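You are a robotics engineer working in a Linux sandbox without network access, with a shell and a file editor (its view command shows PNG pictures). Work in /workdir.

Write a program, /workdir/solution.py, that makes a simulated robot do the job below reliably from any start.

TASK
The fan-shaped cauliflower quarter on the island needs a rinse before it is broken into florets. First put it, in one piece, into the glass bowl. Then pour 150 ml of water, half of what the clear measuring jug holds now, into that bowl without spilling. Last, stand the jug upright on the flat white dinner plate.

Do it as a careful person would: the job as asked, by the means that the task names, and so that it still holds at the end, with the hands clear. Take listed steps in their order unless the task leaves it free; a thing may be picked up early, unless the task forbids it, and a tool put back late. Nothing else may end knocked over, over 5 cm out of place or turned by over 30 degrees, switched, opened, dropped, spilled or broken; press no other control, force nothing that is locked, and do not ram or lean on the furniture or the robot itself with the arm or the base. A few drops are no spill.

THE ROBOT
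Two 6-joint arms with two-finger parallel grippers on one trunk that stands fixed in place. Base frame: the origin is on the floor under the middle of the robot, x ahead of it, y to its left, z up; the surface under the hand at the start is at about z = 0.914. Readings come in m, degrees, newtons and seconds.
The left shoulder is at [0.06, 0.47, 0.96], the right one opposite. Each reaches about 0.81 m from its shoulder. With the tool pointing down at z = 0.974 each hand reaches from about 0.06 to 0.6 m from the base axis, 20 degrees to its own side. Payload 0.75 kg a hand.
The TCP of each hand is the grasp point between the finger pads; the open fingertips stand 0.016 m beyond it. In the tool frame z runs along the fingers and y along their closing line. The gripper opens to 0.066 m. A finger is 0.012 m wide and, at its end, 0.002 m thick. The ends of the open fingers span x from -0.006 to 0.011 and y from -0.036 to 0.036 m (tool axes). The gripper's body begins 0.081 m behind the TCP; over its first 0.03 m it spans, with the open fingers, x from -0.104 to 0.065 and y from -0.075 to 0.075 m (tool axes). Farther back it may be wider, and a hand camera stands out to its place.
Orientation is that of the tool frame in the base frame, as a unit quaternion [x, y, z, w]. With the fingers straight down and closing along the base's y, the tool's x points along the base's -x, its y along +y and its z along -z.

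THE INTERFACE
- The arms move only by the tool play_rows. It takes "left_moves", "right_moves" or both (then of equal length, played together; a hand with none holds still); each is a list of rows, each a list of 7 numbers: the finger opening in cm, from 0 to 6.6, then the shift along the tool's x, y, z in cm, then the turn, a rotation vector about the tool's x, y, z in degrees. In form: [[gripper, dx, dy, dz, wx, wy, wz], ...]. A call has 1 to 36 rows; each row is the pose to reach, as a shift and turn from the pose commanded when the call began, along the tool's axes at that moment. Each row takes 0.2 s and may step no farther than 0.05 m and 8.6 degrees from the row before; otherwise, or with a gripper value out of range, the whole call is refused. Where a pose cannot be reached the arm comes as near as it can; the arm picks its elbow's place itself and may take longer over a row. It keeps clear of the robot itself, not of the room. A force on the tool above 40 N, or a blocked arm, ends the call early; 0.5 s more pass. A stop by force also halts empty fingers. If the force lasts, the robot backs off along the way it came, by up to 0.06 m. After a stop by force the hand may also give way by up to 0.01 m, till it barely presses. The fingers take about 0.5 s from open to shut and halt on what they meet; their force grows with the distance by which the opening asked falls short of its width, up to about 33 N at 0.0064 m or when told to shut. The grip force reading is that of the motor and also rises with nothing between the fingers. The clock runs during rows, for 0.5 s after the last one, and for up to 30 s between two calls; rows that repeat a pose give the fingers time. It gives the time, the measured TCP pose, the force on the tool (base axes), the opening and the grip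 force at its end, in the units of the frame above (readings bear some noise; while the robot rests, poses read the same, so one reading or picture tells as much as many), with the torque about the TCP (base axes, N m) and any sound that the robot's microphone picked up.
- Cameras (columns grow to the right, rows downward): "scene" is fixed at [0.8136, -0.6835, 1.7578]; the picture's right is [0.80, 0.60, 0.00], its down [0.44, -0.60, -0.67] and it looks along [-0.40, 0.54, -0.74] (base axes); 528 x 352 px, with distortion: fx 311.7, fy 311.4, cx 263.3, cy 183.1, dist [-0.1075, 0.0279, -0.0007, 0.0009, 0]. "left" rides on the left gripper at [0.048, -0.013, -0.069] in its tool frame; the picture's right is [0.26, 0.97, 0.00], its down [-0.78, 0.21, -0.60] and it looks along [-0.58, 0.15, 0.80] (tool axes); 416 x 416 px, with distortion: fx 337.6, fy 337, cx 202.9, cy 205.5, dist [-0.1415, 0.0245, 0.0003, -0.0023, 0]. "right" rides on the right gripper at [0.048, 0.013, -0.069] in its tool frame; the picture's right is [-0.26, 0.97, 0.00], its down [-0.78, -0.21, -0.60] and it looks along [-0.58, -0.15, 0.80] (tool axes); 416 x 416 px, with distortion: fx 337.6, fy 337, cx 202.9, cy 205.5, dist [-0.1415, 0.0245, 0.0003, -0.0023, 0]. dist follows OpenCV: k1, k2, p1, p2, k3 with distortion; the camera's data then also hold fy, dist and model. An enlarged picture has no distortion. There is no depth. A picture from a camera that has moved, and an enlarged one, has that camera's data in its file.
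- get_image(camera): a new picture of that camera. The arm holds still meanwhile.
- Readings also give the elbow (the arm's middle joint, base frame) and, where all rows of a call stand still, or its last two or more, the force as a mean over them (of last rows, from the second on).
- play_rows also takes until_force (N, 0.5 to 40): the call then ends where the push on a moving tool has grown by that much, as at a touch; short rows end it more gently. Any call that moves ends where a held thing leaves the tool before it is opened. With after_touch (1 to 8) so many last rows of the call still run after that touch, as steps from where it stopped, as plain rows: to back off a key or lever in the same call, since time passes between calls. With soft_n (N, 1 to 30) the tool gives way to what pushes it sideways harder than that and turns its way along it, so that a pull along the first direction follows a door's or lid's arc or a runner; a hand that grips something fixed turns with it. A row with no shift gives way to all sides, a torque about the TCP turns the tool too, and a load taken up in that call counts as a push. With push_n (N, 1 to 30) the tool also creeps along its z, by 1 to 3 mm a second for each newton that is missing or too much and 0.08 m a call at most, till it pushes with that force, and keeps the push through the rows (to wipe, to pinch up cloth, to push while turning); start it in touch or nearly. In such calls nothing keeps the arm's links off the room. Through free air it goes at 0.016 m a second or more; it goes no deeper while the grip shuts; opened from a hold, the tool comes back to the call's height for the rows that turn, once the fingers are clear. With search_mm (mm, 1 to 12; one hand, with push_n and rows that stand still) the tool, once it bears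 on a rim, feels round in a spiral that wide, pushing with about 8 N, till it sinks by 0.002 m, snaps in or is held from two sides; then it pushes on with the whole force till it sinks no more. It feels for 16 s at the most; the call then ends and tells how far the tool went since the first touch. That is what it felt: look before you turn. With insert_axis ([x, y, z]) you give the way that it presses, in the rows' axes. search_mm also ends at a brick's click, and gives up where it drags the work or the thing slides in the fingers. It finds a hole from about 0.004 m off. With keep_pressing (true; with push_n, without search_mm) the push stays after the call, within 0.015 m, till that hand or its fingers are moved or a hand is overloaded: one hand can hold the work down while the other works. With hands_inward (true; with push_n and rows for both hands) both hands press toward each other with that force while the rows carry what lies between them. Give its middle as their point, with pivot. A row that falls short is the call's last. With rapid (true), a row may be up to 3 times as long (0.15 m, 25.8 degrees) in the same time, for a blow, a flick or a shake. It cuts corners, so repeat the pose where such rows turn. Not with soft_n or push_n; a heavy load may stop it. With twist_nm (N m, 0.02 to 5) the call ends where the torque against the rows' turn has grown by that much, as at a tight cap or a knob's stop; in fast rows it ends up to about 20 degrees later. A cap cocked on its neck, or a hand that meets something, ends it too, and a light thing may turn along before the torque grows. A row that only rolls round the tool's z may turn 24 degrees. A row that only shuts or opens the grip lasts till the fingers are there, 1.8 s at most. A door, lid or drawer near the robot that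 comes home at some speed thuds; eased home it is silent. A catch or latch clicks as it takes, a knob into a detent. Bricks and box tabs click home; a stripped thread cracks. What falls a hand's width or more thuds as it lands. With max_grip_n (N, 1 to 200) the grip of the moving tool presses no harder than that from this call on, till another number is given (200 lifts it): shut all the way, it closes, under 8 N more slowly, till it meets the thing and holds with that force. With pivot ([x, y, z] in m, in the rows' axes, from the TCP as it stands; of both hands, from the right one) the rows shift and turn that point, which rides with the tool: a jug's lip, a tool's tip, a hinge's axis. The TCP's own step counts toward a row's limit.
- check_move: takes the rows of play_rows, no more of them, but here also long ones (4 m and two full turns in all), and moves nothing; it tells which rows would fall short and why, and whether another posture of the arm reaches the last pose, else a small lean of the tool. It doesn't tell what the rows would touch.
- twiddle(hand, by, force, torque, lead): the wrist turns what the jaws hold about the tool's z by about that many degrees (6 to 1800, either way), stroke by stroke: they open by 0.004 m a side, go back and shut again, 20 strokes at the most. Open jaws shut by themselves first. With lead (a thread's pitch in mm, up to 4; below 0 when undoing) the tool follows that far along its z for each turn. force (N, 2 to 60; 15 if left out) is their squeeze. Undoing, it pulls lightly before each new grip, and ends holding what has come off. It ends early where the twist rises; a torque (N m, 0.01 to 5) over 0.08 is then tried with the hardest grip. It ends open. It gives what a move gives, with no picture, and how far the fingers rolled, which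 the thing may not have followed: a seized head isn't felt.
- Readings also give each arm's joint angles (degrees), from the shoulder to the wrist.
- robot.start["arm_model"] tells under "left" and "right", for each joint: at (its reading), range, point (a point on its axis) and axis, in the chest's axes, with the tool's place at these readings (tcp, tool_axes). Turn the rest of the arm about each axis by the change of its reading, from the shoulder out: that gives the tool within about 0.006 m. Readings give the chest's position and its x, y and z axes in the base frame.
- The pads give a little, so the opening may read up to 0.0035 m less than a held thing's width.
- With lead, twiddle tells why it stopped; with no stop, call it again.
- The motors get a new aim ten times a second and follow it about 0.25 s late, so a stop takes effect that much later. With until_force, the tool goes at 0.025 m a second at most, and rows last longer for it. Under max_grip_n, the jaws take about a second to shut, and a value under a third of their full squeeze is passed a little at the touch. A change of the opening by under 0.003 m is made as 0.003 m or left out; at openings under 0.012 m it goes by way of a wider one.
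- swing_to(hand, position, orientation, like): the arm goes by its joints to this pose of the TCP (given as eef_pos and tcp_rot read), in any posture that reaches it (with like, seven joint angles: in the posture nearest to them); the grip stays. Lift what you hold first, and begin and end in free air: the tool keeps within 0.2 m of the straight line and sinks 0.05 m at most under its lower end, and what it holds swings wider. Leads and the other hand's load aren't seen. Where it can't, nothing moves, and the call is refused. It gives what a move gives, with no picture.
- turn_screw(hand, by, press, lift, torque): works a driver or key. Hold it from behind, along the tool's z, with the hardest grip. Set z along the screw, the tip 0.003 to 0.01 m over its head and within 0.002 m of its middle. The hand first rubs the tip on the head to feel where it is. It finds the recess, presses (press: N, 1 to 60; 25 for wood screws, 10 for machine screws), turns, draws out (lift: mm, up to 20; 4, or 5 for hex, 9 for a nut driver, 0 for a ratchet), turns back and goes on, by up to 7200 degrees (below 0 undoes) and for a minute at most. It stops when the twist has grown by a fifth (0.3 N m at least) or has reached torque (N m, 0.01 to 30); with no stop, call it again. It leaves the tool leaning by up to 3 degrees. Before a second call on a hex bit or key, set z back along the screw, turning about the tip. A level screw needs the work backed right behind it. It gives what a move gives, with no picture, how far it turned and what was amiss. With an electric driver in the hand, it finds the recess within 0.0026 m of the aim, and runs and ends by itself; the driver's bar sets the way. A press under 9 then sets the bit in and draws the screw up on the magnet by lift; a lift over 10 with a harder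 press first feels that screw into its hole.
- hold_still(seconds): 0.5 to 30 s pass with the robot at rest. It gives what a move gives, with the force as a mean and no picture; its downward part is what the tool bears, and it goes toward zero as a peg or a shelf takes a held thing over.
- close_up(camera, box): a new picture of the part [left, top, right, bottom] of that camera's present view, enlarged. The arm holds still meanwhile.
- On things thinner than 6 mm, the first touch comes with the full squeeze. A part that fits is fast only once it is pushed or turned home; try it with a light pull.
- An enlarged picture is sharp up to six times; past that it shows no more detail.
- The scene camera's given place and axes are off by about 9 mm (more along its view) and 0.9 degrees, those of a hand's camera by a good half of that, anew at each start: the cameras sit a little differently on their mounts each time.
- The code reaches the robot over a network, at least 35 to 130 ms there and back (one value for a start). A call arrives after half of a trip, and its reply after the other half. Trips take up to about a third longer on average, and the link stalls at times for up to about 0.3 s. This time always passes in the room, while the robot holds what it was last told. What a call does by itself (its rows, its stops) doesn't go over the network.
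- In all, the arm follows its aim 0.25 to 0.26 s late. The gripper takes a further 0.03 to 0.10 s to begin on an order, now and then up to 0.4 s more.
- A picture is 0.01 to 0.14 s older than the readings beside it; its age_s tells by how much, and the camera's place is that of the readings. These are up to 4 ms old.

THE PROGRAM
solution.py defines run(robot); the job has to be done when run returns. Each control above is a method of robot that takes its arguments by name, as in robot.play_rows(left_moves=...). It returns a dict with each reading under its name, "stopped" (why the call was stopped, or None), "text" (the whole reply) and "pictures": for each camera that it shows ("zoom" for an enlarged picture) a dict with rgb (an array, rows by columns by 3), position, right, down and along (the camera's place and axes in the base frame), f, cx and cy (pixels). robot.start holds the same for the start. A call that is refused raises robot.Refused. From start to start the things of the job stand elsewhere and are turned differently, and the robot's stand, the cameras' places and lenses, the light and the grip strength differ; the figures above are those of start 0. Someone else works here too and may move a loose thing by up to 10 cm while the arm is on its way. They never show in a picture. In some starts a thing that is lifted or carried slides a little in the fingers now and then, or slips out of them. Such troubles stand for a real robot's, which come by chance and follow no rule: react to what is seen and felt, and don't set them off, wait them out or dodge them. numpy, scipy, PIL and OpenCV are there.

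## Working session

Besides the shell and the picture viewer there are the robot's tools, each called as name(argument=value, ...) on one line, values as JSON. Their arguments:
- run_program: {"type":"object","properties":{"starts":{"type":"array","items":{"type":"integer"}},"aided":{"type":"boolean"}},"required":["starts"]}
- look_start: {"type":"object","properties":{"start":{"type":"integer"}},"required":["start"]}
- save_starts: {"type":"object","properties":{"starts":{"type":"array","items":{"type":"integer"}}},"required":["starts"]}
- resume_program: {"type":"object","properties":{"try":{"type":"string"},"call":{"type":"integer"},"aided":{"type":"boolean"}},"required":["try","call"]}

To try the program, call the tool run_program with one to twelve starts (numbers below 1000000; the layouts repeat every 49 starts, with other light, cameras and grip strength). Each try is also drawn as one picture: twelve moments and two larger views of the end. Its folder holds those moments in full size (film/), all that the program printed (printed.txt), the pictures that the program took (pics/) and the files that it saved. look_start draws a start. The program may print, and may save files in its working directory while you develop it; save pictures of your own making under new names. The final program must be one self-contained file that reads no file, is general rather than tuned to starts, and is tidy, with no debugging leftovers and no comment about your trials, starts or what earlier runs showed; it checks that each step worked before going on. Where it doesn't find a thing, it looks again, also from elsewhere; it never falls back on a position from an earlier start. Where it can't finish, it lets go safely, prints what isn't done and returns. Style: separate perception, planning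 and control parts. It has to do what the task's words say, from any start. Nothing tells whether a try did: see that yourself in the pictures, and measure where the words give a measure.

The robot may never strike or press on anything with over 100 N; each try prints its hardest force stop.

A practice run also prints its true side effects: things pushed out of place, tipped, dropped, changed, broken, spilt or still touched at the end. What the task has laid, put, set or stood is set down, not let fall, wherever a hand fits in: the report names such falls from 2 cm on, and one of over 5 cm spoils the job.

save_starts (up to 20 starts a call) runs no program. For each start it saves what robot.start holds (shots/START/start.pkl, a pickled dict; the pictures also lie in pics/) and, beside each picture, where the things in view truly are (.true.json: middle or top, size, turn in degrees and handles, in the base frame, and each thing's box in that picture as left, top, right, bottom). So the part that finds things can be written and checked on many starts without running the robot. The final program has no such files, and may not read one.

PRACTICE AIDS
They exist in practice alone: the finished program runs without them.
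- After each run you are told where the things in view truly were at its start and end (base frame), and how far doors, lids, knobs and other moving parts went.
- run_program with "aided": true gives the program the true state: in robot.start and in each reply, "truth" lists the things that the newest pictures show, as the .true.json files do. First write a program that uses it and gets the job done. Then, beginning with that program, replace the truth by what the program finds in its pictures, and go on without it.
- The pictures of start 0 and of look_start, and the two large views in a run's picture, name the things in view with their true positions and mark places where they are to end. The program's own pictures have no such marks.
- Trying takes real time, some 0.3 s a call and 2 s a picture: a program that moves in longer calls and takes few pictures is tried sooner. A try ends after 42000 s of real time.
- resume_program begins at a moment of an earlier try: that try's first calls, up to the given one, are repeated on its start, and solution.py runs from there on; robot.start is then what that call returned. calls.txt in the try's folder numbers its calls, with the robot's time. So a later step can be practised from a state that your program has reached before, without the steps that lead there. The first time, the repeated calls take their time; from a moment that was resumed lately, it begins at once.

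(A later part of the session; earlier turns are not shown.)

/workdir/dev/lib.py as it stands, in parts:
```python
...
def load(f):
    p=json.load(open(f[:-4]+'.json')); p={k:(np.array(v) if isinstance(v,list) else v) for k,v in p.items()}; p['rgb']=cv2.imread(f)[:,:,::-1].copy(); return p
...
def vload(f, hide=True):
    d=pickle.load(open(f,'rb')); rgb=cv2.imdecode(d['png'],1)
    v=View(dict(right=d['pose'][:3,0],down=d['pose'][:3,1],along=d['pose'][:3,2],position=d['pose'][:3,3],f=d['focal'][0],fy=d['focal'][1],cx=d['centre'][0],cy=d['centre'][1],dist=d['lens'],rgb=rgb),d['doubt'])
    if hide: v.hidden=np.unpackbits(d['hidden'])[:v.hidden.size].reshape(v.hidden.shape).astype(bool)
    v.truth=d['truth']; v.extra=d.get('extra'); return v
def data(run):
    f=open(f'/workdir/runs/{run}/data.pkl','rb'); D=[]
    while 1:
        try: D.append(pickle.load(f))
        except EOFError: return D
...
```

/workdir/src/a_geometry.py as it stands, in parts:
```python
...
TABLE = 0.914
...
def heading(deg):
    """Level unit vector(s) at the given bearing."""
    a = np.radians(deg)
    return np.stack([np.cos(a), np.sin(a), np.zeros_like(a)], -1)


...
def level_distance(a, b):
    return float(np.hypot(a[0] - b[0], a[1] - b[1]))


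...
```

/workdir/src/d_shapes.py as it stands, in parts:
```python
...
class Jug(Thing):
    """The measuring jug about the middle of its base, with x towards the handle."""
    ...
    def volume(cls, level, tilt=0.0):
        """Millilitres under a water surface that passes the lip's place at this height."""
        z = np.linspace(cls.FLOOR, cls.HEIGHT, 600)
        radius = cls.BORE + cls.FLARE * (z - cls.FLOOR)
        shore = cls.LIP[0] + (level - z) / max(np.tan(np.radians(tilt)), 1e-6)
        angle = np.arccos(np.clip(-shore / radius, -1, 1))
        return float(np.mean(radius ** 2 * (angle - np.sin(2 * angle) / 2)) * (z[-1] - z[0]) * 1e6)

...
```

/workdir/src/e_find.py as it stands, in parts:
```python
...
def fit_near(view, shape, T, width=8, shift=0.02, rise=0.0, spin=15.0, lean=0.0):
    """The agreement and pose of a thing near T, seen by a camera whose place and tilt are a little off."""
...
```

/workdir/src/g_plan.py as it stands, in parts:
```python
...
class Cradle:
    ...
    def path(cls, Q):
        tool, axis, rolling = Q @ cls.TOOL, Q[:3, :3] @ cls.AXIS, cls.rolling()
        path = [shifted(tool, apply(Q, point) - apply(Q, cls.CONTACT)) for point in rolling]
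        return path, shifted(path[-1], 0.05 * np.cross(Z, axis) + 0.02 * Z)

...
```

```bash
cd /workdir; cat src/i_workspace* src/j_job*
```

```text
# ----------------------------------------------------------------------------
# Control: looking around and moving among the things
# ----------------------------------------------------------------------------


Sighting = collections.namedtuple("Sighting", "score pose view")


class Workspace:
    """The hands, the cameras, and where the things were last seen."""

    MIDDLE, EXTENT = np.array([0.5, 0.0, TABLE]), (0.3, 0.62)
    SURE, ENOUGH = 0.5, 0.33

    def __init__(self, robot):
        self.link = Link(robot)
        self.hands = {side: Hand(self.link, side) for side in ("left", "right")}
        self.cameras = Cameras(self.link, self.hands)
        self.things, self.table = {}, None
        self.level = Jug.level(2 * PORTION)
        self.holder = None

    def other(self, hand):
        return self.hands["left" if hand.side == "right" else "right"]

    def travel(self, hand, T, posture):
        """Take an empty hand through free air, moving the other aside if it is in the way."""
        other = self.other(hand)
        legs = free_route(hand.arm, hand.pose, hand.joints, T, posture, self.things, other.balls())
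        if legs is None and T is not hand.home and other is not self.holder and not other.parked:
            self.park(other)
            return self.travel(hand, T, posture)
        if legs is None:
            raise Setback(f"the {hand.side} hand has no free way")
        for goal, joints in legs:
            if joints is None:
                hand.follow([goal], rest=0)
            else:
                hand.swing(goal, joints)

    def park(self, hand):
        if not hand.parked:
            self.travel(hand, hand.home, hand.home_posture)

    def stand_off(self, hand, point, distance, busy=None, choice=0, **wishes):
        """Aim a hand's camera at the point, clear of the balls that the other arm takes up."""
        busy = self.other(hand).balls() if busy is None else busy
        options = viewpoints(hand.arm, self.cameras.on_tool[hand.side], point, distance, self.things, busy, **wishes)
        for _ in range(choice):
            options = [o for o in options if gap(o[0], options[0][0])[0] > 0.15]
        if not options:
            raise Setback(f"the {hand.side} camera has no clear view")
        self.travel(hand, *options[0])
        hand.follow([options[0][0]], rest=2)

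    def outline(self, kind):
        return Jug.filled(self.level) if kind is Jug else kind.outline

    def fit(self, kind, view, guess, reach):
        """The agreement and pose of a resting thing within reach of a guess."""
        if kind is Jug:
            return fit_jug(view, self.outline(Jug), guess, reach)
        if kind is Quarter:
            return fit_quarter(view, guess, reach)
        return fit_around(view, kind.outline, [guess], reach)

    def candidates(self, kind, view):
        """Likely places of a thing anywhere in a picture, leaving out those that other things take up."""
        guesses, shape = kind.search(self.MIDDLE + X * 0.3 * (kind is Block), self.level)
        found = scan(view, shape, guesses, self.EXTENT, 0.008 if kind is Quarter else 0.005, 12)
        return [T for _, T in found if self.has_room(kind, T)]

    def has_room(self, kind, T):
        return all(level_distance(T[:3, 3], U[:3, 3]) > 0.7 * (kind.SOLID[0] + other.SOLID[0])
                   for other, U in without(self.things, kind).items() if {kind, other} != {Jug, Plate})

    def enlarged(self, camera, kind, T):
        return self.cameras.view(camera, kind.middle(T), kind.SIZE + 0.04)

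    def search(self, camera, kind):
        """Fits of a thing at the likely places in a camera's picture."""
        for place in self.candidates(kind, self.cameras.view(camera))[:3]:
            guess = pose(self.things.get(kind, np.eye(4))[:3, :3], place[:3, 3])
            yield self.fit(kind, self.enlarged(camera, kind, guess), guess, 0.035)

    def scene_fits(self, kind):
        if kind in self.things:
            yield self.fit(kind, self.enlarged("scene", kind, self.things[kind]), self.things[kind], 0.035)
        yield from self.search("scene", kind)

    def all_fits(self, kind):
        """Fits of a thing, from the quickest look to the most thorough."""
        yield from self.scene_fits(kind)
        for hand in self.hands.values():
            if hand is not self.holder:
                side = np.sign(hand.arm.shoulder[1])
                point = self.things[kind][:3, 3] if kind in self.things else self.MIDDLE + Y * side * 0.15
                self.stand_off(hand, point, 0.45)
                yield from self.search(hand.side, kind)
                self.park(hand)
        yield from self.search("scene", kind)

    def note(self, kind, fits, enough):
        """Note a thing's place from the first sure fit or else the best one; False if none is good enough."""
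        best = (0.0, None)
        for fit in fits:
            best = max(best, fit, key=lambda f: f[0])
            if best[0] > self.SURE:
                break
        if best[0] >= enough:
            self.things[kind] = kind.resting(best[1])
        return best[0] >= enough

    def recheck(self, kind):
        """Note where a resting thing is now, if the scene camera can tell."""
        self.note(kind, self.scene_fits(kind), self.ENOUGH + 0.1)

    def locate(self, kind):
        """Find a resting thing anew, and note where it is."""
        if not self.note(kind, self.all_fits(kind), self.ENOUGH):
            raise Setback(f"the {kind.__name__.lower()} is nowhere to be seen")
        return self.things[kind]

    def survey(self):
        for kind in (Bowl, Plate, Quarter, Jug):
            self.locate(kind)
        view = self.cameras.view("scene")
        for guess in self.candidates(Block, view)[:1]:
            self.things[Block] = Block.resting(fit_near(view, Block.outline, guess, 3)[1])
        self.table = table_outline(view, np.array([T[:2, 3] for T in self.things.values()]))

    def look_closely(self, hand, guess, reach):
        """The pose of the quarter, as the hand that is about to take it sees it."""
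        view = self.cameras.view(hand.side)
        score, Q = fit_around(view, Quarter.outline, spins(guess, (0, -10, 10)), reach, lean=4.0)
        if score < self.ENOUGH:
            raise Setback("the quarter is not where it was")
        return Q

    def register(self, kind, T):
        """Shift what the scene camera sees so that it agrees with a hand that sees the thing at T."""
        known = self.things[kind]
        score, seen = fit_around(self.enlarged("scene", kind, known), self.outline(kind), [known], 0.02)
        shift = (T - seen)[:3, 3] * (1, 1, 0)
        if score > self.ENOUGH + 0.1 and np.linalg.norm(shift) < 0.06:
            self.cameras.scene_shift += shift
            self.things = {k: shifted(U, shift) for k, U in self.things.items()}
            self.table = np.float32(self.table + shift[:2])
        self.things[kind] = kind.resting(T)

    def approach(self, hand, Q, tool, posture, looks):
        """Bring the open hand up to the quarter in stages, with a new look at each; gives the quarter's pose."""
        self.travel(hand, Q @ tool @ pose(place=looks[0]), posture)
        for stage, look in enumerate(looks):
            hand.reach(Q @ tool @ pose(place=look), tolerance=0.005)
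            Q = self.look_closely(hand, Q, 0.02 if stage else 0.04)
            if stage == 0:
                self.register(Quarter, Q)
            if not np.isfinite(hand.arm.strain([Q @ tool], hand.joints)[0]):
                raise Setback("the quarter is out of reach")
        return Q

    def watch(self, worker, point, busy=None, **wishes):
        """Aim the other hand's camera at a point that the working hand comes to, if it can be done."""
        try:
            self.stand_off(self.other(worker), point, 0.42, busy, **wishes)
        except Setback:
            self.park(self.other(worker))

    def compare(self, camera, kind, expected, reference):
        """One camera's Sighting of the held thing, placed by what it sees of a resting reference thing."""
        known = self.things[reference]
        if not all(self.cameras.faces(camera, p) for p in (kind.middle(expected), reference.middle(known))):
            return Sighting(0.0, None, None)
        score, base = fit_around(self.enlarged(camera, reference, known), reference.outline, [known], 0.05)
        if score < self.ENOUGH:
            return Sighting(0.0, None, None)
        view = self.enlarged(camera, kind, expected)
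        view.pose = pose(place=known[:3, 3]) @ inverse(upright_turn(base)) @ pose(place=-base[:3, 3]) @ view.pose
        view.doubt = (0.0, 0.3)
        held = fit_around(view, self.outline(kind), [expected], 0.045, rise=0.02, lean=6.0, spin=5.0)
        return Sighting(min(score + 0.1, held[0]), held[1], view)

    def relate(self, kind, expected, reference):
        """A Sighting of the held thing among the resting ones."""
        self.recheck(reference)
        observer, best = self.other(self.holder).side, Sighting(0.0, None, None)
        for camera, move in ((observer, False), ("scene", False), (observer, True)):
            if move:
                self.watch(self.holder, kind.middle(expected), choice=1)
            best = max(best, self.compare(camera, kind, expected, reference), key=lambda s: s.score)
            if best.score > self.ENOUGH + 0.1:
                break
        if best.score < self.ENOUGH:
            raise Setback(f"the {kind.__name__.lower()} is not to be seen in the hand")
        return best


# ----------------------------------------------------------------------------
# Control: the job
# ----------------------------------------------------------------------------


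class QuarterJob:
    """Putting the quarter into the bowl in one piece."""

    RELEASE_HEIGHT = 0.007

    def __init__(self, space):
        self.space = space

    def done(self):
        space = self.space
        bowl = space.locate(Bowl)
        centre = bowl[:3, 3] + Z * 0.055
        return paleness(space.cameras.view("scene", centre, 0.17), centre, 0.04) > 0.6

    def step(self):
        Q = self.space.locate(Quarter)
        if Quarter.propped(Q):
            self.move_into_bowl(Q)
        else:
            self.prop_up(Q)

    def choose_hand(self, Q, method):
        """The hand, its pose on the quarter and its posture that suit the method best."""
        options = []
        for hand, (price, tool) in itertools.product(self.space.hands.values(), method.tools()):
            path = [Q @ tool @ pose(place=look) for look in method.LOOKS] + [Q @ tool]
            cost, posture = tool_cost(hand.arm, path, without(self.space.things, Quarter))
            if method is Pinch and np.isfinite(cost):
                cost += way_into_bowl(hand.arm, posture, Q, tool, self.space.things)[0]
            options.append((cost + price, hand, tool, posture))
        cost, *choice = min(options, key=lambda option: option[0])
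        if not np.isfinite(cost):
            raise Setback("no hand can get at the quarter's narrow end")
        return choice

    def prop_up(self, Q):
        space = self.space
        hand, tool, posture = self.choose_hand(Q, Cradle)
        Q = space.approach(hand, Q, tool, posture, Cradle.LOOKS)
        path, away = Cradle.path(Q)
        hand.opening = Cradle.OPENING
        hand.reach(backed(path[0], 0.012))
        hand.follow(path, step=0.006, rest=2)
        hand.trim(tolerance=0.004)
        hand.follow([away], step=0.008)
        hand.fingers(Hand.WIDE, 2)
        space.things[Quarter] = Quarter.resting(Q @ pose(Quarter.PROPPED, Cradle.ROLLS_BY))
        space.park(hand)

    def pinch(self, hand, Q, tool, posture):
        Q = self.space.approach(hand, Q, tool, posture, Pinch.LOOKS)
        hand.opening = Pinch.OPENING
        hand.follow([backed(Q @ tool, 0.003)], step=0.006, rest=0)
        hand.reach(Q @ tool)
        hand.shut(2.0)
        if not Pinch.WIDTHS[0] < hand.width < Pinch.WIDTHS[1]:
            raise Setback("the fingers did not meet the quarter's narrow end")
        hand.shut(Pinch.FORCE, 5)
        self.space.holder = hand
        return Q

    def move_into_bowl(self, Q):
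        space = self.space
        hand, tool, posture = self.choose_hand(Q, Pinch)
        ends = [Q @ tool, in_bowl(Q, space.things[Bowl], 0.12) @ tool]
        space.watch(hand, space.things[Bowl][:3, 3] + Z * 0.1, hand.arm.balls(ends))
        Q = self.pinch(hand, Q, tool, posture)
        held, unloaded = inverse(Q) @ hand.goal, hand.trail
        space.recheck(Bowl)
        cost, way = way_into_bowl(hand.arm, hand.joints, Q, held, space.things)
        if not np.isfinite(cost):
            raise Setback("there is no way from the quarter to the bowl")
        hand.follow([way[1] @ held], step=0.004, rest=0)
        hand.follow([way[2] @ held], step=0.008)
        hand.trim(1)
        hand.follow([way[3] @ held], step=0.015, turn=4)
        hand.trim()
        del space.things[Quarter]
        for above in (0.03, self.RELEASE_HEIGHT):
            self.lower(hand, held, above)
        hand.fingers(Hand.WIDE, 5)
        space.holder, hand.trail = None, unloaded
        hand.follow([backed(hand.goal, 0.08)], step=0.01)
        for free in space.hands.values():
            space.park(free)

    def lower(self, hand, held, above):
        """Centre the held quarter over the bowl, then lower it to this height above its resting place."""
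        for _ in range(3):
            if hand.width < Pinch.WIDTHS[0] - 0.005:
                raise Setback("the quarter slipped out")
            Q = self.space.relate(Quarter, hand.pose @ inverse(held), Bowl).pose
            shift = (in_bowl(Q, self.space.things[Bowl], above) - Q)[:3, 3]
            hand.reach(shifted(hand.pose, shift * (1, 1, 0)), 0.008)
            if np.linalg.norm(shift[:2]) < 0.02:
                return hand.reach(shifted(hand.goal, Z * shift[2]), 0.006)
        raise Setback("the quarter does not come over the bowl")


class JugJob:
    """Pouring the portion into the bowl and standing the jug on the plate."""

    def __init__(self, space):
        self.space = space
        self.grips = list(Grip.every([hand.arm for hand in space.hands.values()]))
        self.dosing = None
        self.poured = False
        self.last_rest = self.hand = self.grip = self.held = self.unloaded = None

    def done(self):
        if not self.poured:
            return False
        jug, plate = (self.space.locate(kind) for kind in (Jug, Plate))
        return level_distance(jug[:3, 3], plate[:3, 3]) < Plate.FLOOR_RADIUS - Jug.FOOT

    def plan(self, grip=None, now=None):
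        """The next Carry, in this grip and from this posture if they are given."""
        space = self.space
        chain = JugRoutes(self.grips, space.things, space.table, self.last_rest).chain(not self.poured, grip, now)
        if chain is None:
            raise Setback("no way was found to move the jug")
        return chain[0]

    def step(self):
        space = self.space
        for kind in (Bowl, Plate, Jug):
            self.last_rest = space.locate(kind)
        carry = self.take(self.plan())
        if not carry.grip.carries:
            return self.turn(carry)
        self.lift()
        while carry.side is not None:
            self.carry(carry.path[1:])
            self.pour(carry.side)
            space.things[Jug] = self.hand.goal @ inverse(self.held)
            space.recheck(Plate)
            carry = self.plan(self.grip, self.hand.joints)
        self.carry(carry.path[1:-1])
        self.set_down(carry.path[-1])

    def inspect(self, hand, carry):
        """Look at the jug with the hand that is to take it; gives its pose as that hand has to take it.

        The jug is known to stand upright, so its seeming lean and turn are the error of the wrist's readings.
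        """
        space = self.space
        known = space.things[Jug]
        space.stand_off(hand, apply(known, (0.03, 0, 0.08)), 0.26, like=carry.posture)
        view = space.cameras.view(hand.side)
        score, seen = fit_around(view, space.outline(Jug), spins(known, (0, -6, 6)), 0.05, spin=4.0)
        if score < space.SURE:
            raise Setback("the jug is not where it was")
        if self.dosing is None:
            self.measure(view, seen, 0.025)
        J, place = turned(seen, rotvec(known @ inverse(seen)), hand.pose[:3, 3]), carry.grip.tool[:3, 3]
        space.register(Jug, J)
        return shifted(seen, apply(J, place) - apply(seen, place))

    def measure(self, view, J, more=0.003):
        """The millilitres in the upright jug at J, whose level is at most this much above the last one seen."""
        space = self.space
        J = fit_near(view, Jug.outline, J, 6, rise=0.01, spin=3.0, lean=2.0)[1]
        score, level = water_level(view, J, 0.006, space.level + more)
        if score < space.ENOUGH:
            raise Setback("the water's level is not to be seen")
        space.level = level
        return Jug.volume(level)

    def take(self, carry):
        space, grip = self.space, carry.grip
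        hand = space.hands[grip.arm.side]
        space.park(space.other(hand))
        J = self.inspect(hand, carry)
        self.last_rest = space.things[Jug]
        carry = self.plan(grip, carry.posture)
        ready = backed(J @ grip.tool, 0.075)
        space.travel(hand, ready, hand.arm.way([ready], carry.posture)[0])
        hand.reach(backed(ready, -0.01), tolerance=0.004)
        tool = nudge(space.cameras.view(hand.side), space.outline(Jug), J, 0.012)[1] @ grip.tool
        hand.opening = grip.opening
        hand.reach(backed(tool, 0.035))
        hand.reach(tool, 0.008)
        hand.shut(200.0 if grip.carries else 15.0)
        if not grip.widths[0] < hand.width < grip.widths[1]:
            raise Setback("the fingers missed the jug")
        self.hand, self.grip, self.unloaded = hand, grip, hand.trail
        self.held = inverse(space.things[Jug]) @ tool
        space.holder = hand
        return carry

    def turn(self, carry):
        self.hand.follow([shifted(J @ self.held, Z * 0.003) for J in carry.path], step=0.008, turn=3, rest=2)
        self.let_go(carry.path[-1])

    def lift(self):
        raised = shifted(self.space.things[Jug], Z * 0.065)
        self.held = inverse(Grip.DROOP) @ self.held
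        self.hand.trail = self.unloaded + Hand.JUG_TRAIL
        self.hand.follow([raised @ self.held], step=0.007)
        self.hand.trim()

    def carry(self, path):
        self.hand.follow([path[0] @ self.held], step=0.012)
        self.hand.trim(1)
        self.hand.follow([J @ self.held for J in path], step=0.014, turn=4, rest=2)
        self.hand.trim()

    def pour(self, side):
        space, hand = self.space, self.hand
        tilting = [pouring(space.things[Bowl], side, t) for t in JugRoutes.TILTS]
        space.things[Jug] = tilting[0]
        space.watch(hand, 0.65 * Jug.middle(tilting[0]) + 0.35 * Bowl.middle(space.things[Bowl]),
                    hand.arm.balls([J @ self.held for J in tilting]), clutter=[space.things[Bowl][:3, 3]])
        self.line_up(side, True)
        for _ in range(10):
            bowl, left = self.line_up(side, self.dosing is None)
            self.dosing = self.dosing or Dosing(left)
            tilt = self.dosing.next_tilt(left)
            if tilt is None:
                self.poured = True
                return space.park(space.other(hand))
            self.dosing.reached(self.tilt(bowl, side, tilt))
        raise Setback("the water does not come out")

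    def line_up(self, side, anew):
        """See how the jug hangs beside the bowl; gives the bowl's pose as the hand has to take it, and the volume."""
        space, hand = self.space, self.hand
        seen = space.relate(Jug, hand.pose @ inverse(self.held), Bowl)
        felt = shifted(seen.pose, hand.pose[:3, 3] - apply(seen.pose, self.held[:3, 3]))
        if anew or gap(inverse(felt) @ hand.pose, self.held)[1] > 4:
            self.held = inverse(felt) @ hand.pose
        bowl = shifted(space.things[Bowl], (felt - seen.pose)[:3, 3])
        hand.reach(pouring(bowl, side, 0) @ self.held, 0.01)
        return bowl, self.measure(seen.view, seen.pose, 0.005)

    def tilt(self, bowl, side, tilt):
        """Tilt the jug over the bowl, let it run out and right it again; gives the tilt that was read."""
        hand = self.hand

        def tools(angles):
            return [pouring(bowl, side, t) @ self.held for t in angles]

        hand.follow(tools(np.arange(3, 49, 3)))
        hand.trim()
        hand.follow(tools(np.linspace(48, tilt, 24)), rest=10)
        self.space.link.call("hold_still", seconds=3)
        read = tilt_of(hand.pose @ inverse(self.held))
        hand.follow(tools([*np.arange(tilt, 0, -3), 0]), rest=4)
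        hand.trim()
        return read

    def set_down(self, J):
        space, hand = self.space, self.hand
        hand.reach(shifted(J, Z * 0.05) @ self.held, 0.008)
        if J[2, 3] > TABLE + Plate.FLOOR / 2:
            space.things[Jug] = J
            space.watch(hand, Jug.middle(J))
            for _ in range(3):
                seen = space.relate(Jug, hand.pose @ inverse(self.held), Plate).pose
                shift = (shifted(space.things[Plate], Z * (Plate.FLOOR + 0.05)) - seen)[:3, 3]
                J = shifted(J, shift)
                hand.reach(shifted(hand.goal, shift), 0.008)
                if np.linalg.norm(shift) < 0.015:
                    break
        hand.follow([J @ self.held], step=0.005, rest=0)
        hand.trail = self.unloaded
        hand.follow([shifted(J, -Z * 0.005) @ Grip.DROOP @ self.held], step=0.004, turn=1, rest=3)
        self.let_go(J)

    def let_go(self, J):
        space, hand = self.space, self.hand
        hand.fingers(self.grip.opening)
        space.holder, space.things[Jug] = None, Jug.resting(J)
        hand.follow([backed(hand.goal, 0.075)], step=0.01)
        hand.fingers(Hand.WIDE, 2)
        for free in space.hands.values():
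            space.park(free)


def run(robot):
    space = Workspace(robot)
    space.survey()
    for job in (QuarterJob(space), JugJob(space)):
        for _ in range(8):
            job.step()
            if job.done():
                break
```

```bash
cd /workdir; cat dev/dbg.py dev/lib.py dev/x3.py dev/mkd.sh dev/lg.sh dev/ed.py; cat /tmp/a.py
```

```text
# ======== debug hooks (dev only) ========
import time as _time, traceback as _tb, pickle as _pk
_S = {'n': 0, 'truth': None, 'space': None, 'k': 0}
_log = open('log.txt', 'w')
def L(*a, show=False):
    s = ' '.join(str(x) for x in a); _log.write(f"[{_S['n']}] {s}\n"); _log.flush()
    if show: print(f"[{_S['n']}]", s)
def mm(v): return (np.asarray(v) * 1000).round().astype(int).tolist()
def tr(name):
    for t in _S['truth'] or []:
        if name in t['name']: return (t['centre'], t['yaw'], t['tilt'], t['foot_top_z'][0])
def desc(T): return f"{T[:3,3].round(3).tolist()} yaw {yaw_of(T):.0f} tilt {tilt_of(T):.1f}"
def _wrap(cls, name):
    def deco(f):
        old = getattr(cls, name)
        setattr(cls, name, lambda self, *a, **k: f(old, self, *a, **k))
    return deco
@_wrap(Link, 'call')
def _(old, self, control, **a):
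    r = old(self, control, **a); _S['n'] += 1
    if r.get('truth'): _S['truth'] = r['truth']
    if r.get('stopped'): L('STOP', r['stopped'][:200], show=True)
    return r
@_wrap(Cameras, 'view')
def _(old, self, camera, *a):
    v = old(self, camera, *a); v.tag = f"{_S['n']:03d}{camera[0]}"
    _pk.dump(dict(pose=v.pose, focal=v.focal, centre=v.centre, lens=v.lens, doubt=v.doubt, png=cv2.imencode('.png', v.rgb)[1], hidden=np.packbits(v.hidden), truth=_S['truth'], extra={k: (h.pose, h.width, h.joints) for k, h in self.hands.items()}), open(f'v{v.tag}.pkl', 'wb'))
    return v
def _dump(view, shape, T, score):
    if not hasattr(view, 'im'):
        view.im = view.rgb[:, :, ::-1].copy(); view.im[view.hidden, 0] = 120; view.row = 0
    for c in outline_of(shape, view, T):
        for u, v in np.round(c.seen(view, T)[0]).astype(int):
            if 0 <= u < view.im.shape[1] and 0 <= v < view.im.shape[0]: view.im[v:v + 2, u:u + 2] = (0, 0, 255)
    view.row += 1; cv2.putText(view.im, f'{score:.2f}', (3, 14 + 14 * view.row), 0, .45, (0, 255, 0), 1)
    cv2.imwrite(f'o{view.tag}.jpg', view.im)
_depth = [0]
def _fitter(name, shape_of):
    old = globals()[name]
    def f(view, *a, **k):
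        _depth[0] += 1
        try: r = old(view, *a, **k)
        finally: _depth[0] -= 1
        if not _depth[0] and hasattr(view, 'tag'):
            g = a[0] if name == 'fit_quarter' else a[1]; g = g[0] if isinstance(g, list) else g
            shape = shape_of(a); _dump(view, shape, r[1], r[0]); L('  fit', view.tag, getattr(shape, '__qualname__', '').split('.')[0], f'{r[0]:.2f}', desc(r[1]), 'd', mm((r[1] - g)[:3, 3]), rotvec(r[1] @ inverse(g)).round(1).tolist())
            _pk.dump((name, g, r), open(f'f{view.tag}_{view.row}.pkl', 'wb'))
        return r
    globals()[name] = f
for _n in ('fit_near', 'fit_around', 'fit_jug', 'nudge'): _fitter(_n, lambda a: a[0])
_fitter('fit_quarter', lambda a: Quarter.outline)
_wl = water_level
def water_level(view, T, *a):
    r = _wl(view, T, *a); _dump(view, lambda e: Jug.water(e, r[1]), T, r[0]); L('  level', view.tag, f'{r[0]:.2f} {r[1]*1000:.1f} mm {Jug.volume(r[1]):.0f} ml'); return r
_pl = paleness
def paleness(*a):
    r = _pl(*a); L('  pale', round(r, 2)); return r
def _step(cls, name, show=False):
    @_wrap(cls, name)
    def _(old, self, *a, **k):
        L(name, '...'); _S['space'] = self if isinstance(self, Workspace) else self.space
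        if name != 'let_go': _S['trace'] = {'prop_up': 'quarter', 'set_down': 'jug'}.get(name)
        try: r = old(self, *a, **k)
        except Setback as e: L(name, 'SETBACK', str(e)[:120], show=name in ('step', 'done', 'survey')); raise
        sp = self if isinstance(self, Workspace) else self.space; h = sp.holder
        L(name, 'ok', f"t={sp.link.readings['time']:.0f}", '' if h is None else f"w={h.width} g={h.reading('grip_force')} err={mm((h.pose - h.goal)[:3, 3])} F={np.linalg.norm(h.reading('contact_force')):.0f} q={h.joints.round().tolist()}", r if isinstance(r, (float, bool, np.bool_)) else '', tr('quarter' if cls is QuarterJob else 'jug'), show=show)
        return r
for _n in ('step', 'done', 'prop_up', 'pinch', 'lower', 'move_into_bowl'): _step(QuarterJob, _n)
for _n in ('step', 'done', 'take', 'turn', 'lift', 'carry', 'line_up', 'tilt', 'set_down', 'let_go'): _step(JugJob, _n)
_step(Workspace, 'survey')
@_wrap(JugJob, 'plan')
def _(old, self, *a):
    c = old(self, *a); L('plan', c.grip.arm.side, 'handle' if c.grip.carries else 'rim', c.side, desc(c.path[-1]), 'h', round(c.path[1][2, 3] - TABLE, 2)); return c
@_wrap(Dosing, 'next_tilt')
def _(old, self, left):
    t = self.tilt; r = old(self, left); L(f'dose read {t and round(t,1)} left {left:.0f} goal {self.goal:.0f} next {r and round(r,1)}', show=True); return r
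@_wrap(Link, 'call')
def _(old, self, control, **a):
    r = old(self, control, **a)
    if control == 'hold_still': L('  still', tr('jug'))
    elif control == 'play_rows' and _S.get('trace'):
        h = _S['space'].hands['left' if 'left_moves' in a else 'right']; L('   >', tr(_S['trace']), 'err', mm((h.pose - h.goal)[:3, 3]))
    return r
@_wrap(QuarterJob, 'choose_hand')
def _(old, self, Q, m):
    r = old(self, Q, m); L('choose', m.__name__, r[0].side, round(gap(r[1], getattr(m, 'STRAIGHT', r[1]))[1])); return r
@_wrap(Workspace, 'relate')
def _(old, self, kind, expected, ref):
    r = old(self, kind, expected, ref)
    if kind is Jug and _S['truth']:
        t, b = tr('jug'), tr('bowl' if ref is Bowl else 'plate')
        def err(s): return f"{s.score:.2f} err {mm(apply(s.pose, (.012, 0, .072)) - self.things[ref][:3, 3] * (1, 1, 0) - t[0] + np.multiply(b[0], (1, 1, 0)))} yaw {wrap(yaw_of(s.pose) - t[1]):.0f} tilt {tilt_of(s.pose):.1f}/{t[2]} injug {rotvec(inverse(expected) @ s.pose).round(1).tolist()}"
        L('  REL', r.view.tag, err(r))
        s = self.compare('scene', kind, expected, ref)
        if s.pose is not None:
            L('  REL', s.view.tag, err(s)); water_level(s.view, s.pose, .006, self.level + .005)
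    return r
_data = open('data.pkl', 'wb')
@_wrap(Hand, 'check')
def _(old, self, reply):
    _pk.dump(dict(n=_S['n'], side=self.side, aim=self.aim, goal=self.goal, pose=self.pose, q=self.joints, f=self.reading('contact_force'), m=self.reading('wrist_torque'), w=self.width, g=self.reading('grip_force'), held=_S['space'].holder is self, stop=reply['stopped'], text=reply['text'], trail=self.trail, truth=_S['truth']), _data); _data.flush()
    return old(self, reply)
_run = run
def run(robot):
    _S['truth'] = robot.start.get('truth')
    try: _run(robot)
    except Exception: L(_tb.format_exc()); L(_tb.format_exc().strip().split('\n')[-1][:150], show=True)
@_wrap(JugJob, 'inspect')
def _(old, self, hand, carry):
    r = old(self, hand, carry); t = tr('jug')
    if t: L('  inspect err', mm((self.space.things[Jug][:3, 3] - t[0] + .012 * heading(t[1]))[:2]), round(wrap(yaw_of(self.space.things[Jug]) - t[1])), 'from', mm(apply(inverse(r @ carry.grip.tool), hand.pose[:3, 3])), round(gap(r @ carry.grip.tool, hand.pose)[1]), t)
    return r
import glob, json, pickle, sys
for f in sorted(glob.glob('/workdir/src/[a-y]*.py')): exec(compile(open(f).read(),f,'exec'))
np.set_printoptions(suppress=True,linewidth=170,precision=3)
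def load(f):
    p=json.load(open(f[:-4]+'.json')); p={k:(np.array(v) if isinstance(v,list) else v) for k,v in p.items()}; p['rgb']=cv2.imread(f)[:,:,::-1].copy(); return p
def shot(s): return pickle.load(open(f'/workdir/shots/{s}/start.pkl','rb'))
def truth(s): 
    T=json.load(open(f'/workdir/shots/{s%49}/pics/000_scene.true.json'))['things']
    return {k:t for t in T for k in('quarter','bowl','jug','plate') if k in t['name'] and 'white' not in t['name']}
def draw(view,shape,T,im=None,col=(0,0,255),k=1):
    if im is None: im=cv2.resize(view.rgb[:,:,::-1],None,fx=k,fy=k,interpolation=cv2.INTER_CUBIC)
    for c in outline_of(shape,view,T):
        for p in c.seen(view,T)[0]:
            u,v=np.round((p+.5)*k-.5).astype(int)
            if 0<=u<im.shape[1] and 0<=v<im.shape[0]: im[v:v+2,u:u+2]=col
    return im
def sheet(ims,cols,out='view/a.png',k=1):
    H=max(i.shape[0] for i in ims); W=max(i.shape[1] for i in ims); t=[]
    for i in ims:
        c=np.zeros((H,W,3),np.uint8); c[:i.shape[0],:i.shape[1]]=i; t.append(c)
    while len(t)%cols: t.append(t[0]*0)
    im=np.vstack([np.hstack(t[i:i+cols]) for i in range(0,len(t),cols)])
    cv2.imwrite(out,cv2.resize(im,None,fx=k,fy=k,interpolation=cv2.INTER_AREA))
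def label(im,s): cv2.putText(im,str(s),(3,14),0,.5,(0,255,0),1); return im
def vload(f, hide=True):
    d=pickle.load(open(f,'rb')); rgb=cv2.imdecode(d['png'],1)
    v=View(dict(right=d['pose'][:3,0],down=d['pose'][:3,1],along=d['pose'][:3,2],position=d['pose'][:3,3],f=d['focal'][0],fy=d['focal'][1],cx=d['centre'][0],cy=d['centre'][1],dist=d['lens'],rgb=rgb),d['doubt'])
    if hide: v.hidden=np.unpackbits(d['hidden'])[:v.hidden.size].reshape(v.hidden.shape).astype(bool)
    v.truth=d['truth']; v.extra=d.get('extra'); return v
def data(run):
    f=open(f'/workdir/runs/{run}/data.pkl','rb'); D=[]
    while 1:
        try: D.append(pickle.load(f))
        except EOFError: return D
def jac(arm,q):
    Ts=arm.tool_poses(np.vstack([q,q+np.eye(6)*.01]))
    return np.array([np.r_[(T-Ts[0])[:3,3],np.radians(rotvec(T@inverse(Ts[0])))] for T in Ts[1:]]).T/np.radians(.01)
def run(robot):
    _S['truth'] = robot.start.get('truth')
    try:
        space = Workspace(robot); space.survey(); job = JugJob(space)
        for _ in range(6):
            job.step()
            if job.done(): break
    except Exception: L(_tb.format_exc()); L(_tb.format_exc().strip().split('\n')[-1][:150], show=True)
#!/bin/bash
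cd /workdir; LC_ALL=C; cat $(ls src/*.py | LC_ALL=C sort) dev/dbg.py $1 > solution.py; python3 -c "import ast;exec(open('solution.py').read().split('# ======== debug')[0])"
#!/bin/bash
# lg.sh run_start from_call [to_call]
awk -v a=$2 -v b=${3:-9999} '/^\[/{n=substr($1,2)+0; if(n>=a&&n<=b && $0!~/\.\.\.$/ && $0!~/Traceback/) print}' /workdir/runs/$1/log.txt | sed 's/, /,/g; s/  */ /g' | cut -c1-190
def sub(p, old, new, n=1):
    p='/workdir/src/'+p if '/' not in p else p
    s=open(p).read(); assert old in s, (p, old[:60]); open(p,'w').write(s.replace(old,new,n))
def block(p, start, end, new):
    p='/workdir/src/'+p if '/' not in p else p
    s=open(p).read(); a=s.index(start); b=len(s) if end is None else s.index(end,a+len(start)); open(p,'w').write(s[:a]+new+s[b:])
exec(open('/workdir/dev/lib.py').read())
import os
def water(eye, level, kind):
    top = Curve.ring(Jug.BORE + Jug.FLARE * (level - Jug.FLOOR), level, kind)
    near = top.outward @ unit(eye * (1, 1, 0))
    return [top.part(np.abs(near) > 0.35, Z), Curve.ring(Jug.BORE, Jug.FLOOR, kind).part(np.abs(near) > 0.35, -Z)]
ims=[]
for run in ('027_start3','027_start22'):
  for f in sorted(glob.glob(f'runs/{run}/f???s_1.pkl')):
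    n,g,r=pickle.load(open(f,'rb')); tag=os.path.basename(f)[1:5]
    v=vload(f'runs/{run}/v{tag}.pkl')
    if g[2,3]<TABLE+.02 and tilt_of(g)<1 or tilt_of(g)>30: continue
    t=[x for x in v.truth if 'jug' in x['name']][0]; b=[x for x in v.truth if 'bowl' in x['name']][0]
    B=pickle.load(open(f'runs/{run}/f{int(tag[:3])-1:03d}s_1.pkl','rb')); base=B[2][1]; known=B[1]
    v.pose = pose(place=known[:3, 3]) @ inverse(upright_turn(base)) @ pose(place=-base[:3, 3]) @ v.pose; v.doubt=(0,.3)
    s,T=fit_around(v,Jug.outline,[g],.04,rise=.012,lean=6,spin=6)
    Jug.water=classmethod(lambda c,e,l: water(e,l,LINE))
    sc,lv=water_level(v,T,.008,.05)
    err=apply(T,(.012,0,.072))-known[:3,3]*(1,1,0)-t['centre']+np.multiply(b['centre'],(1,1,0))
    print(run,tag,f'{s:.2f}',(err*1000).round(),f"yaw {wrap(yaw_of(T)-t['yaw']):.0f} tilt {tilt_of(T):.1f}/{t['tilt']} level {sc:.2f} {lv*1000:.1f} {Jug.volume(lv):.0f}")
    if tag in('066s','125s','173s','042s','061s','075s'): ims.append(label(draw(v,Jug.filled(lv),T,k=1.3)[:,150:600],tag))
sheet(ims,3)
```

```bash
cd /workdir; sed -i "s/    v=vload(f'runs\/{run}\/v{tag}.pkl')/    if int(tag[:3])<30: continue\n    v=vload(f'runs\/{run}\/v{tag}.pkl')/" /tmp/a.py; time python3 /tmp/a.py; cat runs/027_start3/printed.txt | head -30; cat runs/027_start22/printed.txt | head
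```

```text
027_start3 060s 0.73 [-15.  17. -14.] yaw 1 tilt 5.5/5 level 0.82 41.1 302
027_start3 066s 0.72 [-15.  17. -14.] yaw 2 tilt 5.5/5 level 0.84 41.2 302
027_start3 080s 0.71 [-16.  18. -15.] yaw 2 tilt 9.3/9 level 0.89 38.8 283
027_start3 097s 0.75 [-14.  17. -13.] yaw 1 tilt 9.8/9 level 0.89 23.8 166
027_start3 112s 0.73 [-15.  17. -13.] yaw 1 tilt 7.0/7 level 0.81 21.1 144
027_start3 125s 0.75 [-16.  17. -14.] yaw 1 tilt 7.3/7 level 0.80 19.5 131
027_start3 142s 0.75 [-15.  17. -13.] yaw 1 tilt 7.7/8 level 0.83 17.9 120
027_start3 154s 0.73 [-17.  17. -14.] yaw 0 tilt 7.5/7 level 0.85 16.4 108
027_start3 173s 0.70 [-17.  18. -14.] yaw 1 tilt 10.2/10 level 0.86 16.5 108
027_start22 036s 0.66 [-14.  21. -12.] yaw -7 tilt 0.6/1 level 0.77 40.3 295
027_start22 042s 0.68 [-11.  17. -11.] yaw 3 tilt 1.1/1 level 0.76 40.9 300
027_start22 059s 0.67 [-17.  23. -17.] yaw 2 tilt 11.2/13 level 0.71 41.1 302
027_start22 061s 0.66 [-17.  24. -18.] yaw 2 tilt 11.1/13 level 0.73 41.0 300
027_start22 075s 0.69 [-16.  22. -16.] yaw 4 tilt 7.6/9 level 0.71 39.7 291
[67] dose read None left 281 goal 131 next 60.4
[83] dose read 60.0 left 261 goal 131 next 64.6
[99] dose read 63.8 left 233 goal 131 next 67.6
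[114] dose read 66.9 left 214 goal 131 next 70.2
[129] dose read 69.4 left 227 goal 131 next 71.3
[143] dose read 70.3 left 197 goal 131 next 73.1
[158] dose read 72.0 left 194 goal 131 next 73.2
[177] step SETBACK the water's level is not to be seen
[177] <run_path>.Setback: the water's level is not to be seen
[46] dose read None left 283 goal 133 next 60.3
[62] dose read 60.2 left 194 goal 133 next 62.8
[79] dose read 62.0 left 270 goal 133 next 64.7
[104] step SETBACK the water's level is not to be seen
[104] <run_path>.Setback: the water's level is not to be seen
real	0m5.903s
user	0m5.918s
sys	0m0.144s
```

View /workdir/view/a.png

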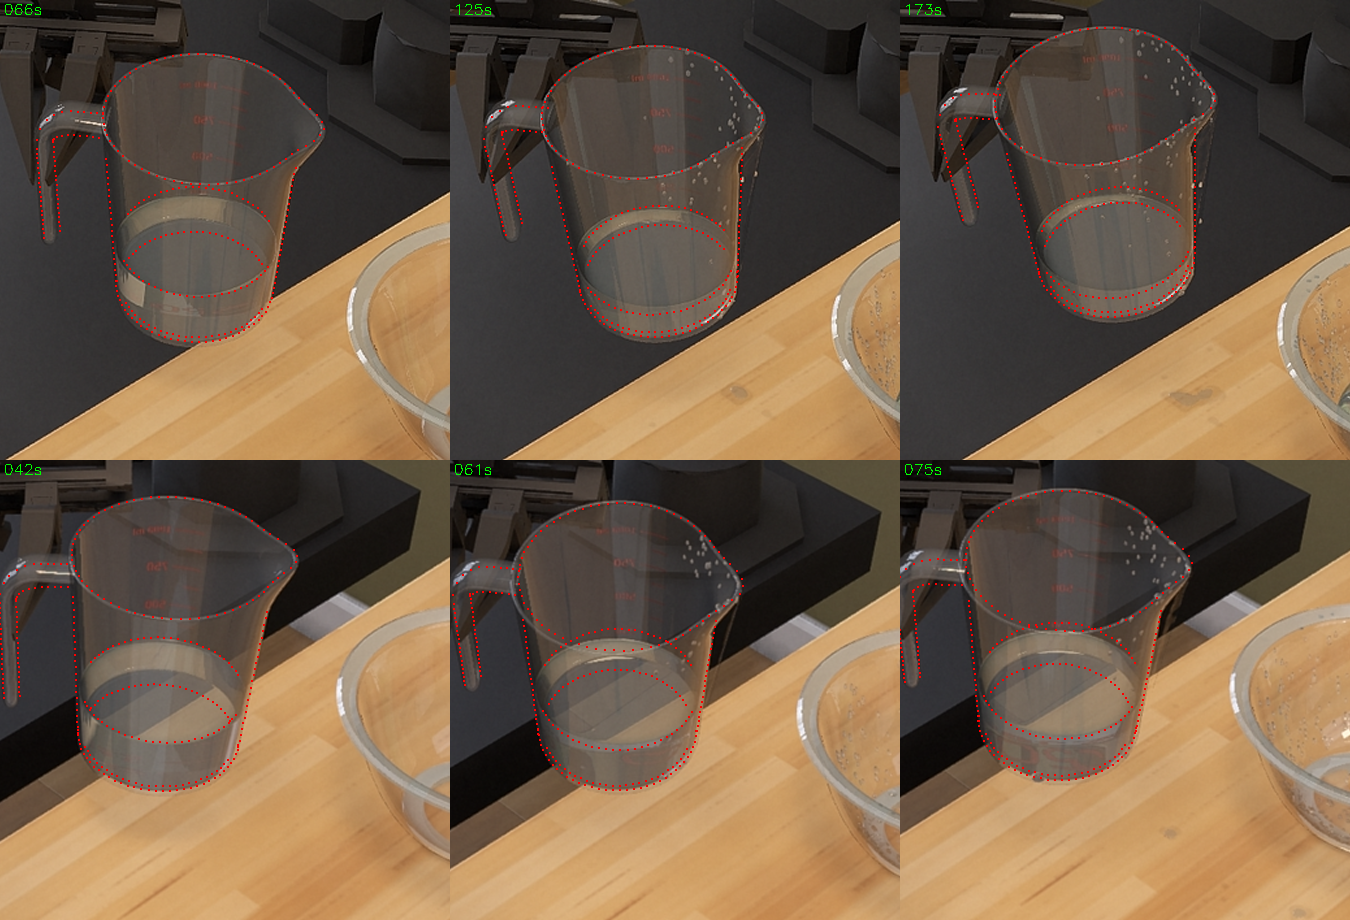

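```bash
cd /workdir; cat > /tmp/b.py <<'E'
exec(open('/workdir/dev/lib.py').read())
import os
print([(t,round(Jug.volume(Jug.HEIGHT,t))) for t in range(56,72)])
seen=set()
for d in sorted(glob.glob('runs/02[2-7]_*')):
    s=d.split('start')[1]
    if s in seen: continue
    fs=sorted(glob.glob(d+'/v00?s.pkl'))
    R={}
    for f in sorted(glob.glob(d+'/f0[01]?s_1.pkl')):
        n,g,r=pickle.load(open(f,'rb')); tag=os.path.basename(f)[1:5]
        v=vload(f'{d}/v{tag}.pkl')
        for k,name in ((Bowl,'bowl'),(Plate,'plate'),(Jug,'jug')):
            t=[x for x in v.truth if name in x['name']]
            if t and level_distance(t[0]['centre'],r[1][:3,3])<.06 and k not in R and r[0]>.45:
                v.doubt=(.03,1.5)
                sc,T=fit_near(v,k.outline,r[1],4); R[k]=(sc,T,t[0])
    if len(R)<3: continue
    seen.add(s)
    print(d,' '.join(f"{k.__name__} {sc:.2f} z {(T[2,3]-TABLE)*1000:5.1f} up {(np.degrees(T[:2,2])).round(1)} xy {((T[:2,3]-t['centre'][:2]+(.012*heading(t['yaw'])[:2] if k is Jug else 0))*1000).round()}" for k,(sc,T,t) in R.items()))
E
python3 /tmp/b.py; ls runs/027_start3 | grep -v pkl | grep -v jpg; grep -n "still" runs/027_start3/log.txt
```

```text
[(56, 306), (57, 284), (58, 263), (59, 242), (60, 222), (61, 203), (62, 185), (63, 167), (64, 150), (65, 134), (66, 118), (67, 104), (68, 90), (69, 77), (70, 65), (71, 53)]
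runs/022_start4 Bowl 0.78 z   5.6 up [-1.2 -0.2] xy [28. 11.] Plate 0.72 z   7.7 up [-1.  -0.6] xy [29. 10.] Jug 0.74 z -16.9 up [-1.7 -0.1] xy [43. 23.]
runs/022_start6 Bowl 0.72 z   5.1 up [-0.2  0.2] xy [5. 0.] Plate 0.86 z   5.4 up [0.1 0.2] xy [ 6. -2.] Jug 0.70 z  -5.3 up [0.3 0.4] xy [ -3. -14.]
runs/024_start2 Bowl 0.78 z   0.9 up [ 1.  -0.2] xy [-20.  -4.] Plate 0.86 z   2.9 up [0.9 0.3] xy [-17.  -5.] Jug 0.76 z  -8.5 up [1.7 0.2] xy [-35.   1.]
runs/024_start8 Bowl 0.84 z  -9.0 up [-1.1 -1.3] xy [23.  9.] Plate 0.85 z -20.4 up [-1.  -1.4] xy [21.  9.] Jug 0.68 z -23.3 up [-1.9 -0.2] xy [26. -3.]
runs/025_start22 Bowl 0.71 z   5.9 up [-0.2  0.2] xy [18. -6.] Plate 0.85 z   9.8 up [-0.2  0.6] xy [15. -5.] Jug 0.77 z  -2.8 up [ 0.  -0.9] xy [9. 6.]
runs/025_start3 Bowl 0.73 z   6.5 up [ 0.2 -0.6] xy [6. 4.] Plate 0.88 z   3.6 up [ 0.  -0.1] xy [6. 3.] Jug 0.75 z -12.5 up [ 0.6 -0.8] xy [-12.  20.]
calls.txt
film
film.png
log.txt
pics
printed.txt
solution.py
73:[71]   still ([0.303, 0.061, 1.106], -140.0, 61, 0.988)
89:[88]   still ([0.303, 0.063, 1.099], -137.0, 65, 0.981)
105:[103]   still ([0.305, 0.042, 1.127], -134.0, 65, 1.009)
121:[118]   still ([0.31, 0.047, 1.126], -139.0, 66, 1.011)
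137:[133]   still ([0.309, 0.045, 1.131], -138.0, 67, 1.017)
153:[147]   still ([0.31, 0.054, 1.128], -139.0, 68, 1.015)
169:[164]   still ([0.313, 0.057, 1.133], -138.0, 69, 1.019)
```

```bash
cd /workdir; cat > /tmp/b.py <<'E'
exec(open('/workdir/dev/lib.py').read())
D=data('027_start3')
for d in D:
    if 66<=d['n']<=92: print(d['n'],d['side'],d['w'],d['g'],d['q'].round(),np.round(d['f']),[l for l in d['text'].split('\n') if not any(k in l for k in('left_','right_','time','chest'))])
E
python3 /tmp/b.py | cut -c1-260; sed -n 60,100p runs/027_start3/calls.txt | cut -c1-100
```

```text
67 left 0.0084 27.2 [ 91.   5. 102. -63.  36.  79.] [ -2. -21.  -2.] ["left joints allow a turn about the tool's z of: [250.0, -90.0]"]
68 left 0.0066 26.9 [56. -8. 99. 43. 31.  5.] [  2.  -3. -11.] ["left joints allow a turn about the tool's z of: [180.0, -170.0]"]
69 left 0.0063 26.6 [56. -8. 99. 43. 30.  7.] [  1.  -2. -10.] ["left joints allow a turn about the tool's z of: [180.0, -170.0]"]
70 left 0.0063 27.3 [48. -6. 99. 62. 38. -3.] [-11.   8. -11.] ["left joints allow a turn about the tool's z of: [170.0, -180.0]"]
72 left 0.0063 26.7 [ 91.   4. 102. -64.  36.  80.] [ 2. 16. -7.] ["left joints allow a turn about the tool's z of: [250.0, -90.0]"]
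73 left 0.0063 26.8 [ 91.   5. 102. -62.  36.  80.] [ 1. 14. -7.] ["left joints allow a turn about the tool's z of: [250.0, -90.0]"]
74 left 0.0063 27.0 [ 91.   5. 102. -63.  36.  79.] [1. 1. 1.] ["left joints allow a turn about the tool's z of: [250.0, -90.0]"]
75 left 0.0063 27.1 [ 91.   5. 102. -63.  36.  79.] [ 1. 16. -7.] ["left joints allow a turn about the tool's z of: [250.0, -90.0]"]
81 left 0.0063 26.7 [ 91.   6. 103. -66.  35.  83.] [-0. -1.  2.] ["left joints allow a turn about the tool's z of: [250.0, -90.0]"]
82 left 0.0063 26.7 [ 91.   6. 103. -66.  35.  82.] [ -0.  -1. -14.] ["left joints allow a turn about the tool's z of: [250.0, -90.0]"]
83 left 0.0063 26.6 [ 91.   5. 103. -66.  36.  82.] [  2.  -1. -14.] ["left joints allow a turn about the tool's z of: [250.0, -90.0]"]
84 left 0.0063 27.2 [ 57.  -8. 102.  44.  29.   4.] [ -1.  -3. -13.] ["left joints allow a turn about the tool's z of: [180.0, -170.0]"]
85 left 0.0063 26.9 [ 57.  -8. 101.  46.  29.   3.] [-10.  12.  -9.] ["left joints allow a turn about the tool's z of: [180.0, -170.0]"]
86 left 0.0063 26.9 [ 57.  -7. 101.  45.  29.   4.] [ -7.  14. -12.] ["left joints allow a turn about the tool's z of: [180.0, -170.0]"]
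87 left 0.0063 26.9 [ 46.  -6. 100.  68.  40.  -5.] [-9.  8. -8.] ["left joints allow a turn about the tool's z of: [170.0, -180.0]"]
89 left 0.0063 27.0 [ 91.   5. 103. -66.  36.  84.] [ 3. 14. -4.] ["left joints allow a turn about the tool's z of: [250.0, -90.0]"]
90 left 0.0063 26.8 [ 91.   6. 103. -66.  35.  83.] [-2. -2.  2.] ["left joints allow a turn about the tool's z of: [250.0, -90.0]"]
91 left 0.0063 27.4 [ 91.   5. 103. -66.  36.  83.] [  1. -18.  -5.] ["left joints allow a turn about the tool's z of: [250.0, -90.0]"]
92 left 0.0063 27.1 [ 91.   5. 103. -66.  36.  83.] [ 2. -1.  2.] ["left joints allow a turn about the tool's z of: [250.0, -90.0]"]
60 91.7 s close_up
61 93.7 s play_rows
62 93.9 s close_up
63 94.3 s close_up
64 94.8 s close_up
65 95.6 s close_up
66 96.0 s close_up
67 97.7 s play_rows
68 101.8 s play_rows
69 102.9 s play_rows
70 110.3 s play_rows
71 113.9 s hold_still
72 119.7 s play_rows
73 120.7 s play_rows
74 121.7 s play_rows
75 122.7 s play_rows
76 122.9 s close_up
77 123.4 s close_up
78 123.9 s close_up
79 124.8 s close_up
80 125.4 s close_up
81 127.6 s play_rows
82 128.6 s play_rows
83 129.8 s play_rows
84 133.9 s play_rows
85 134.9 s play_rows
86 135.9 s play_rows
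87 143.5 s play_rows
88 147.1 s hold_still
89 153.1 s play_rows
90 154.1 s play_rows
91 155.1 s play_rows
92 156.1 s play_rows
93 156.2 s close_up
94 156.7 s close_up
95 157.2 s close_up
96 158.2 s close_up
97 158.8 s close_up
98 161.4 s play_rows
99 162.4 s play_rows
100 166.5 s play_rows
```

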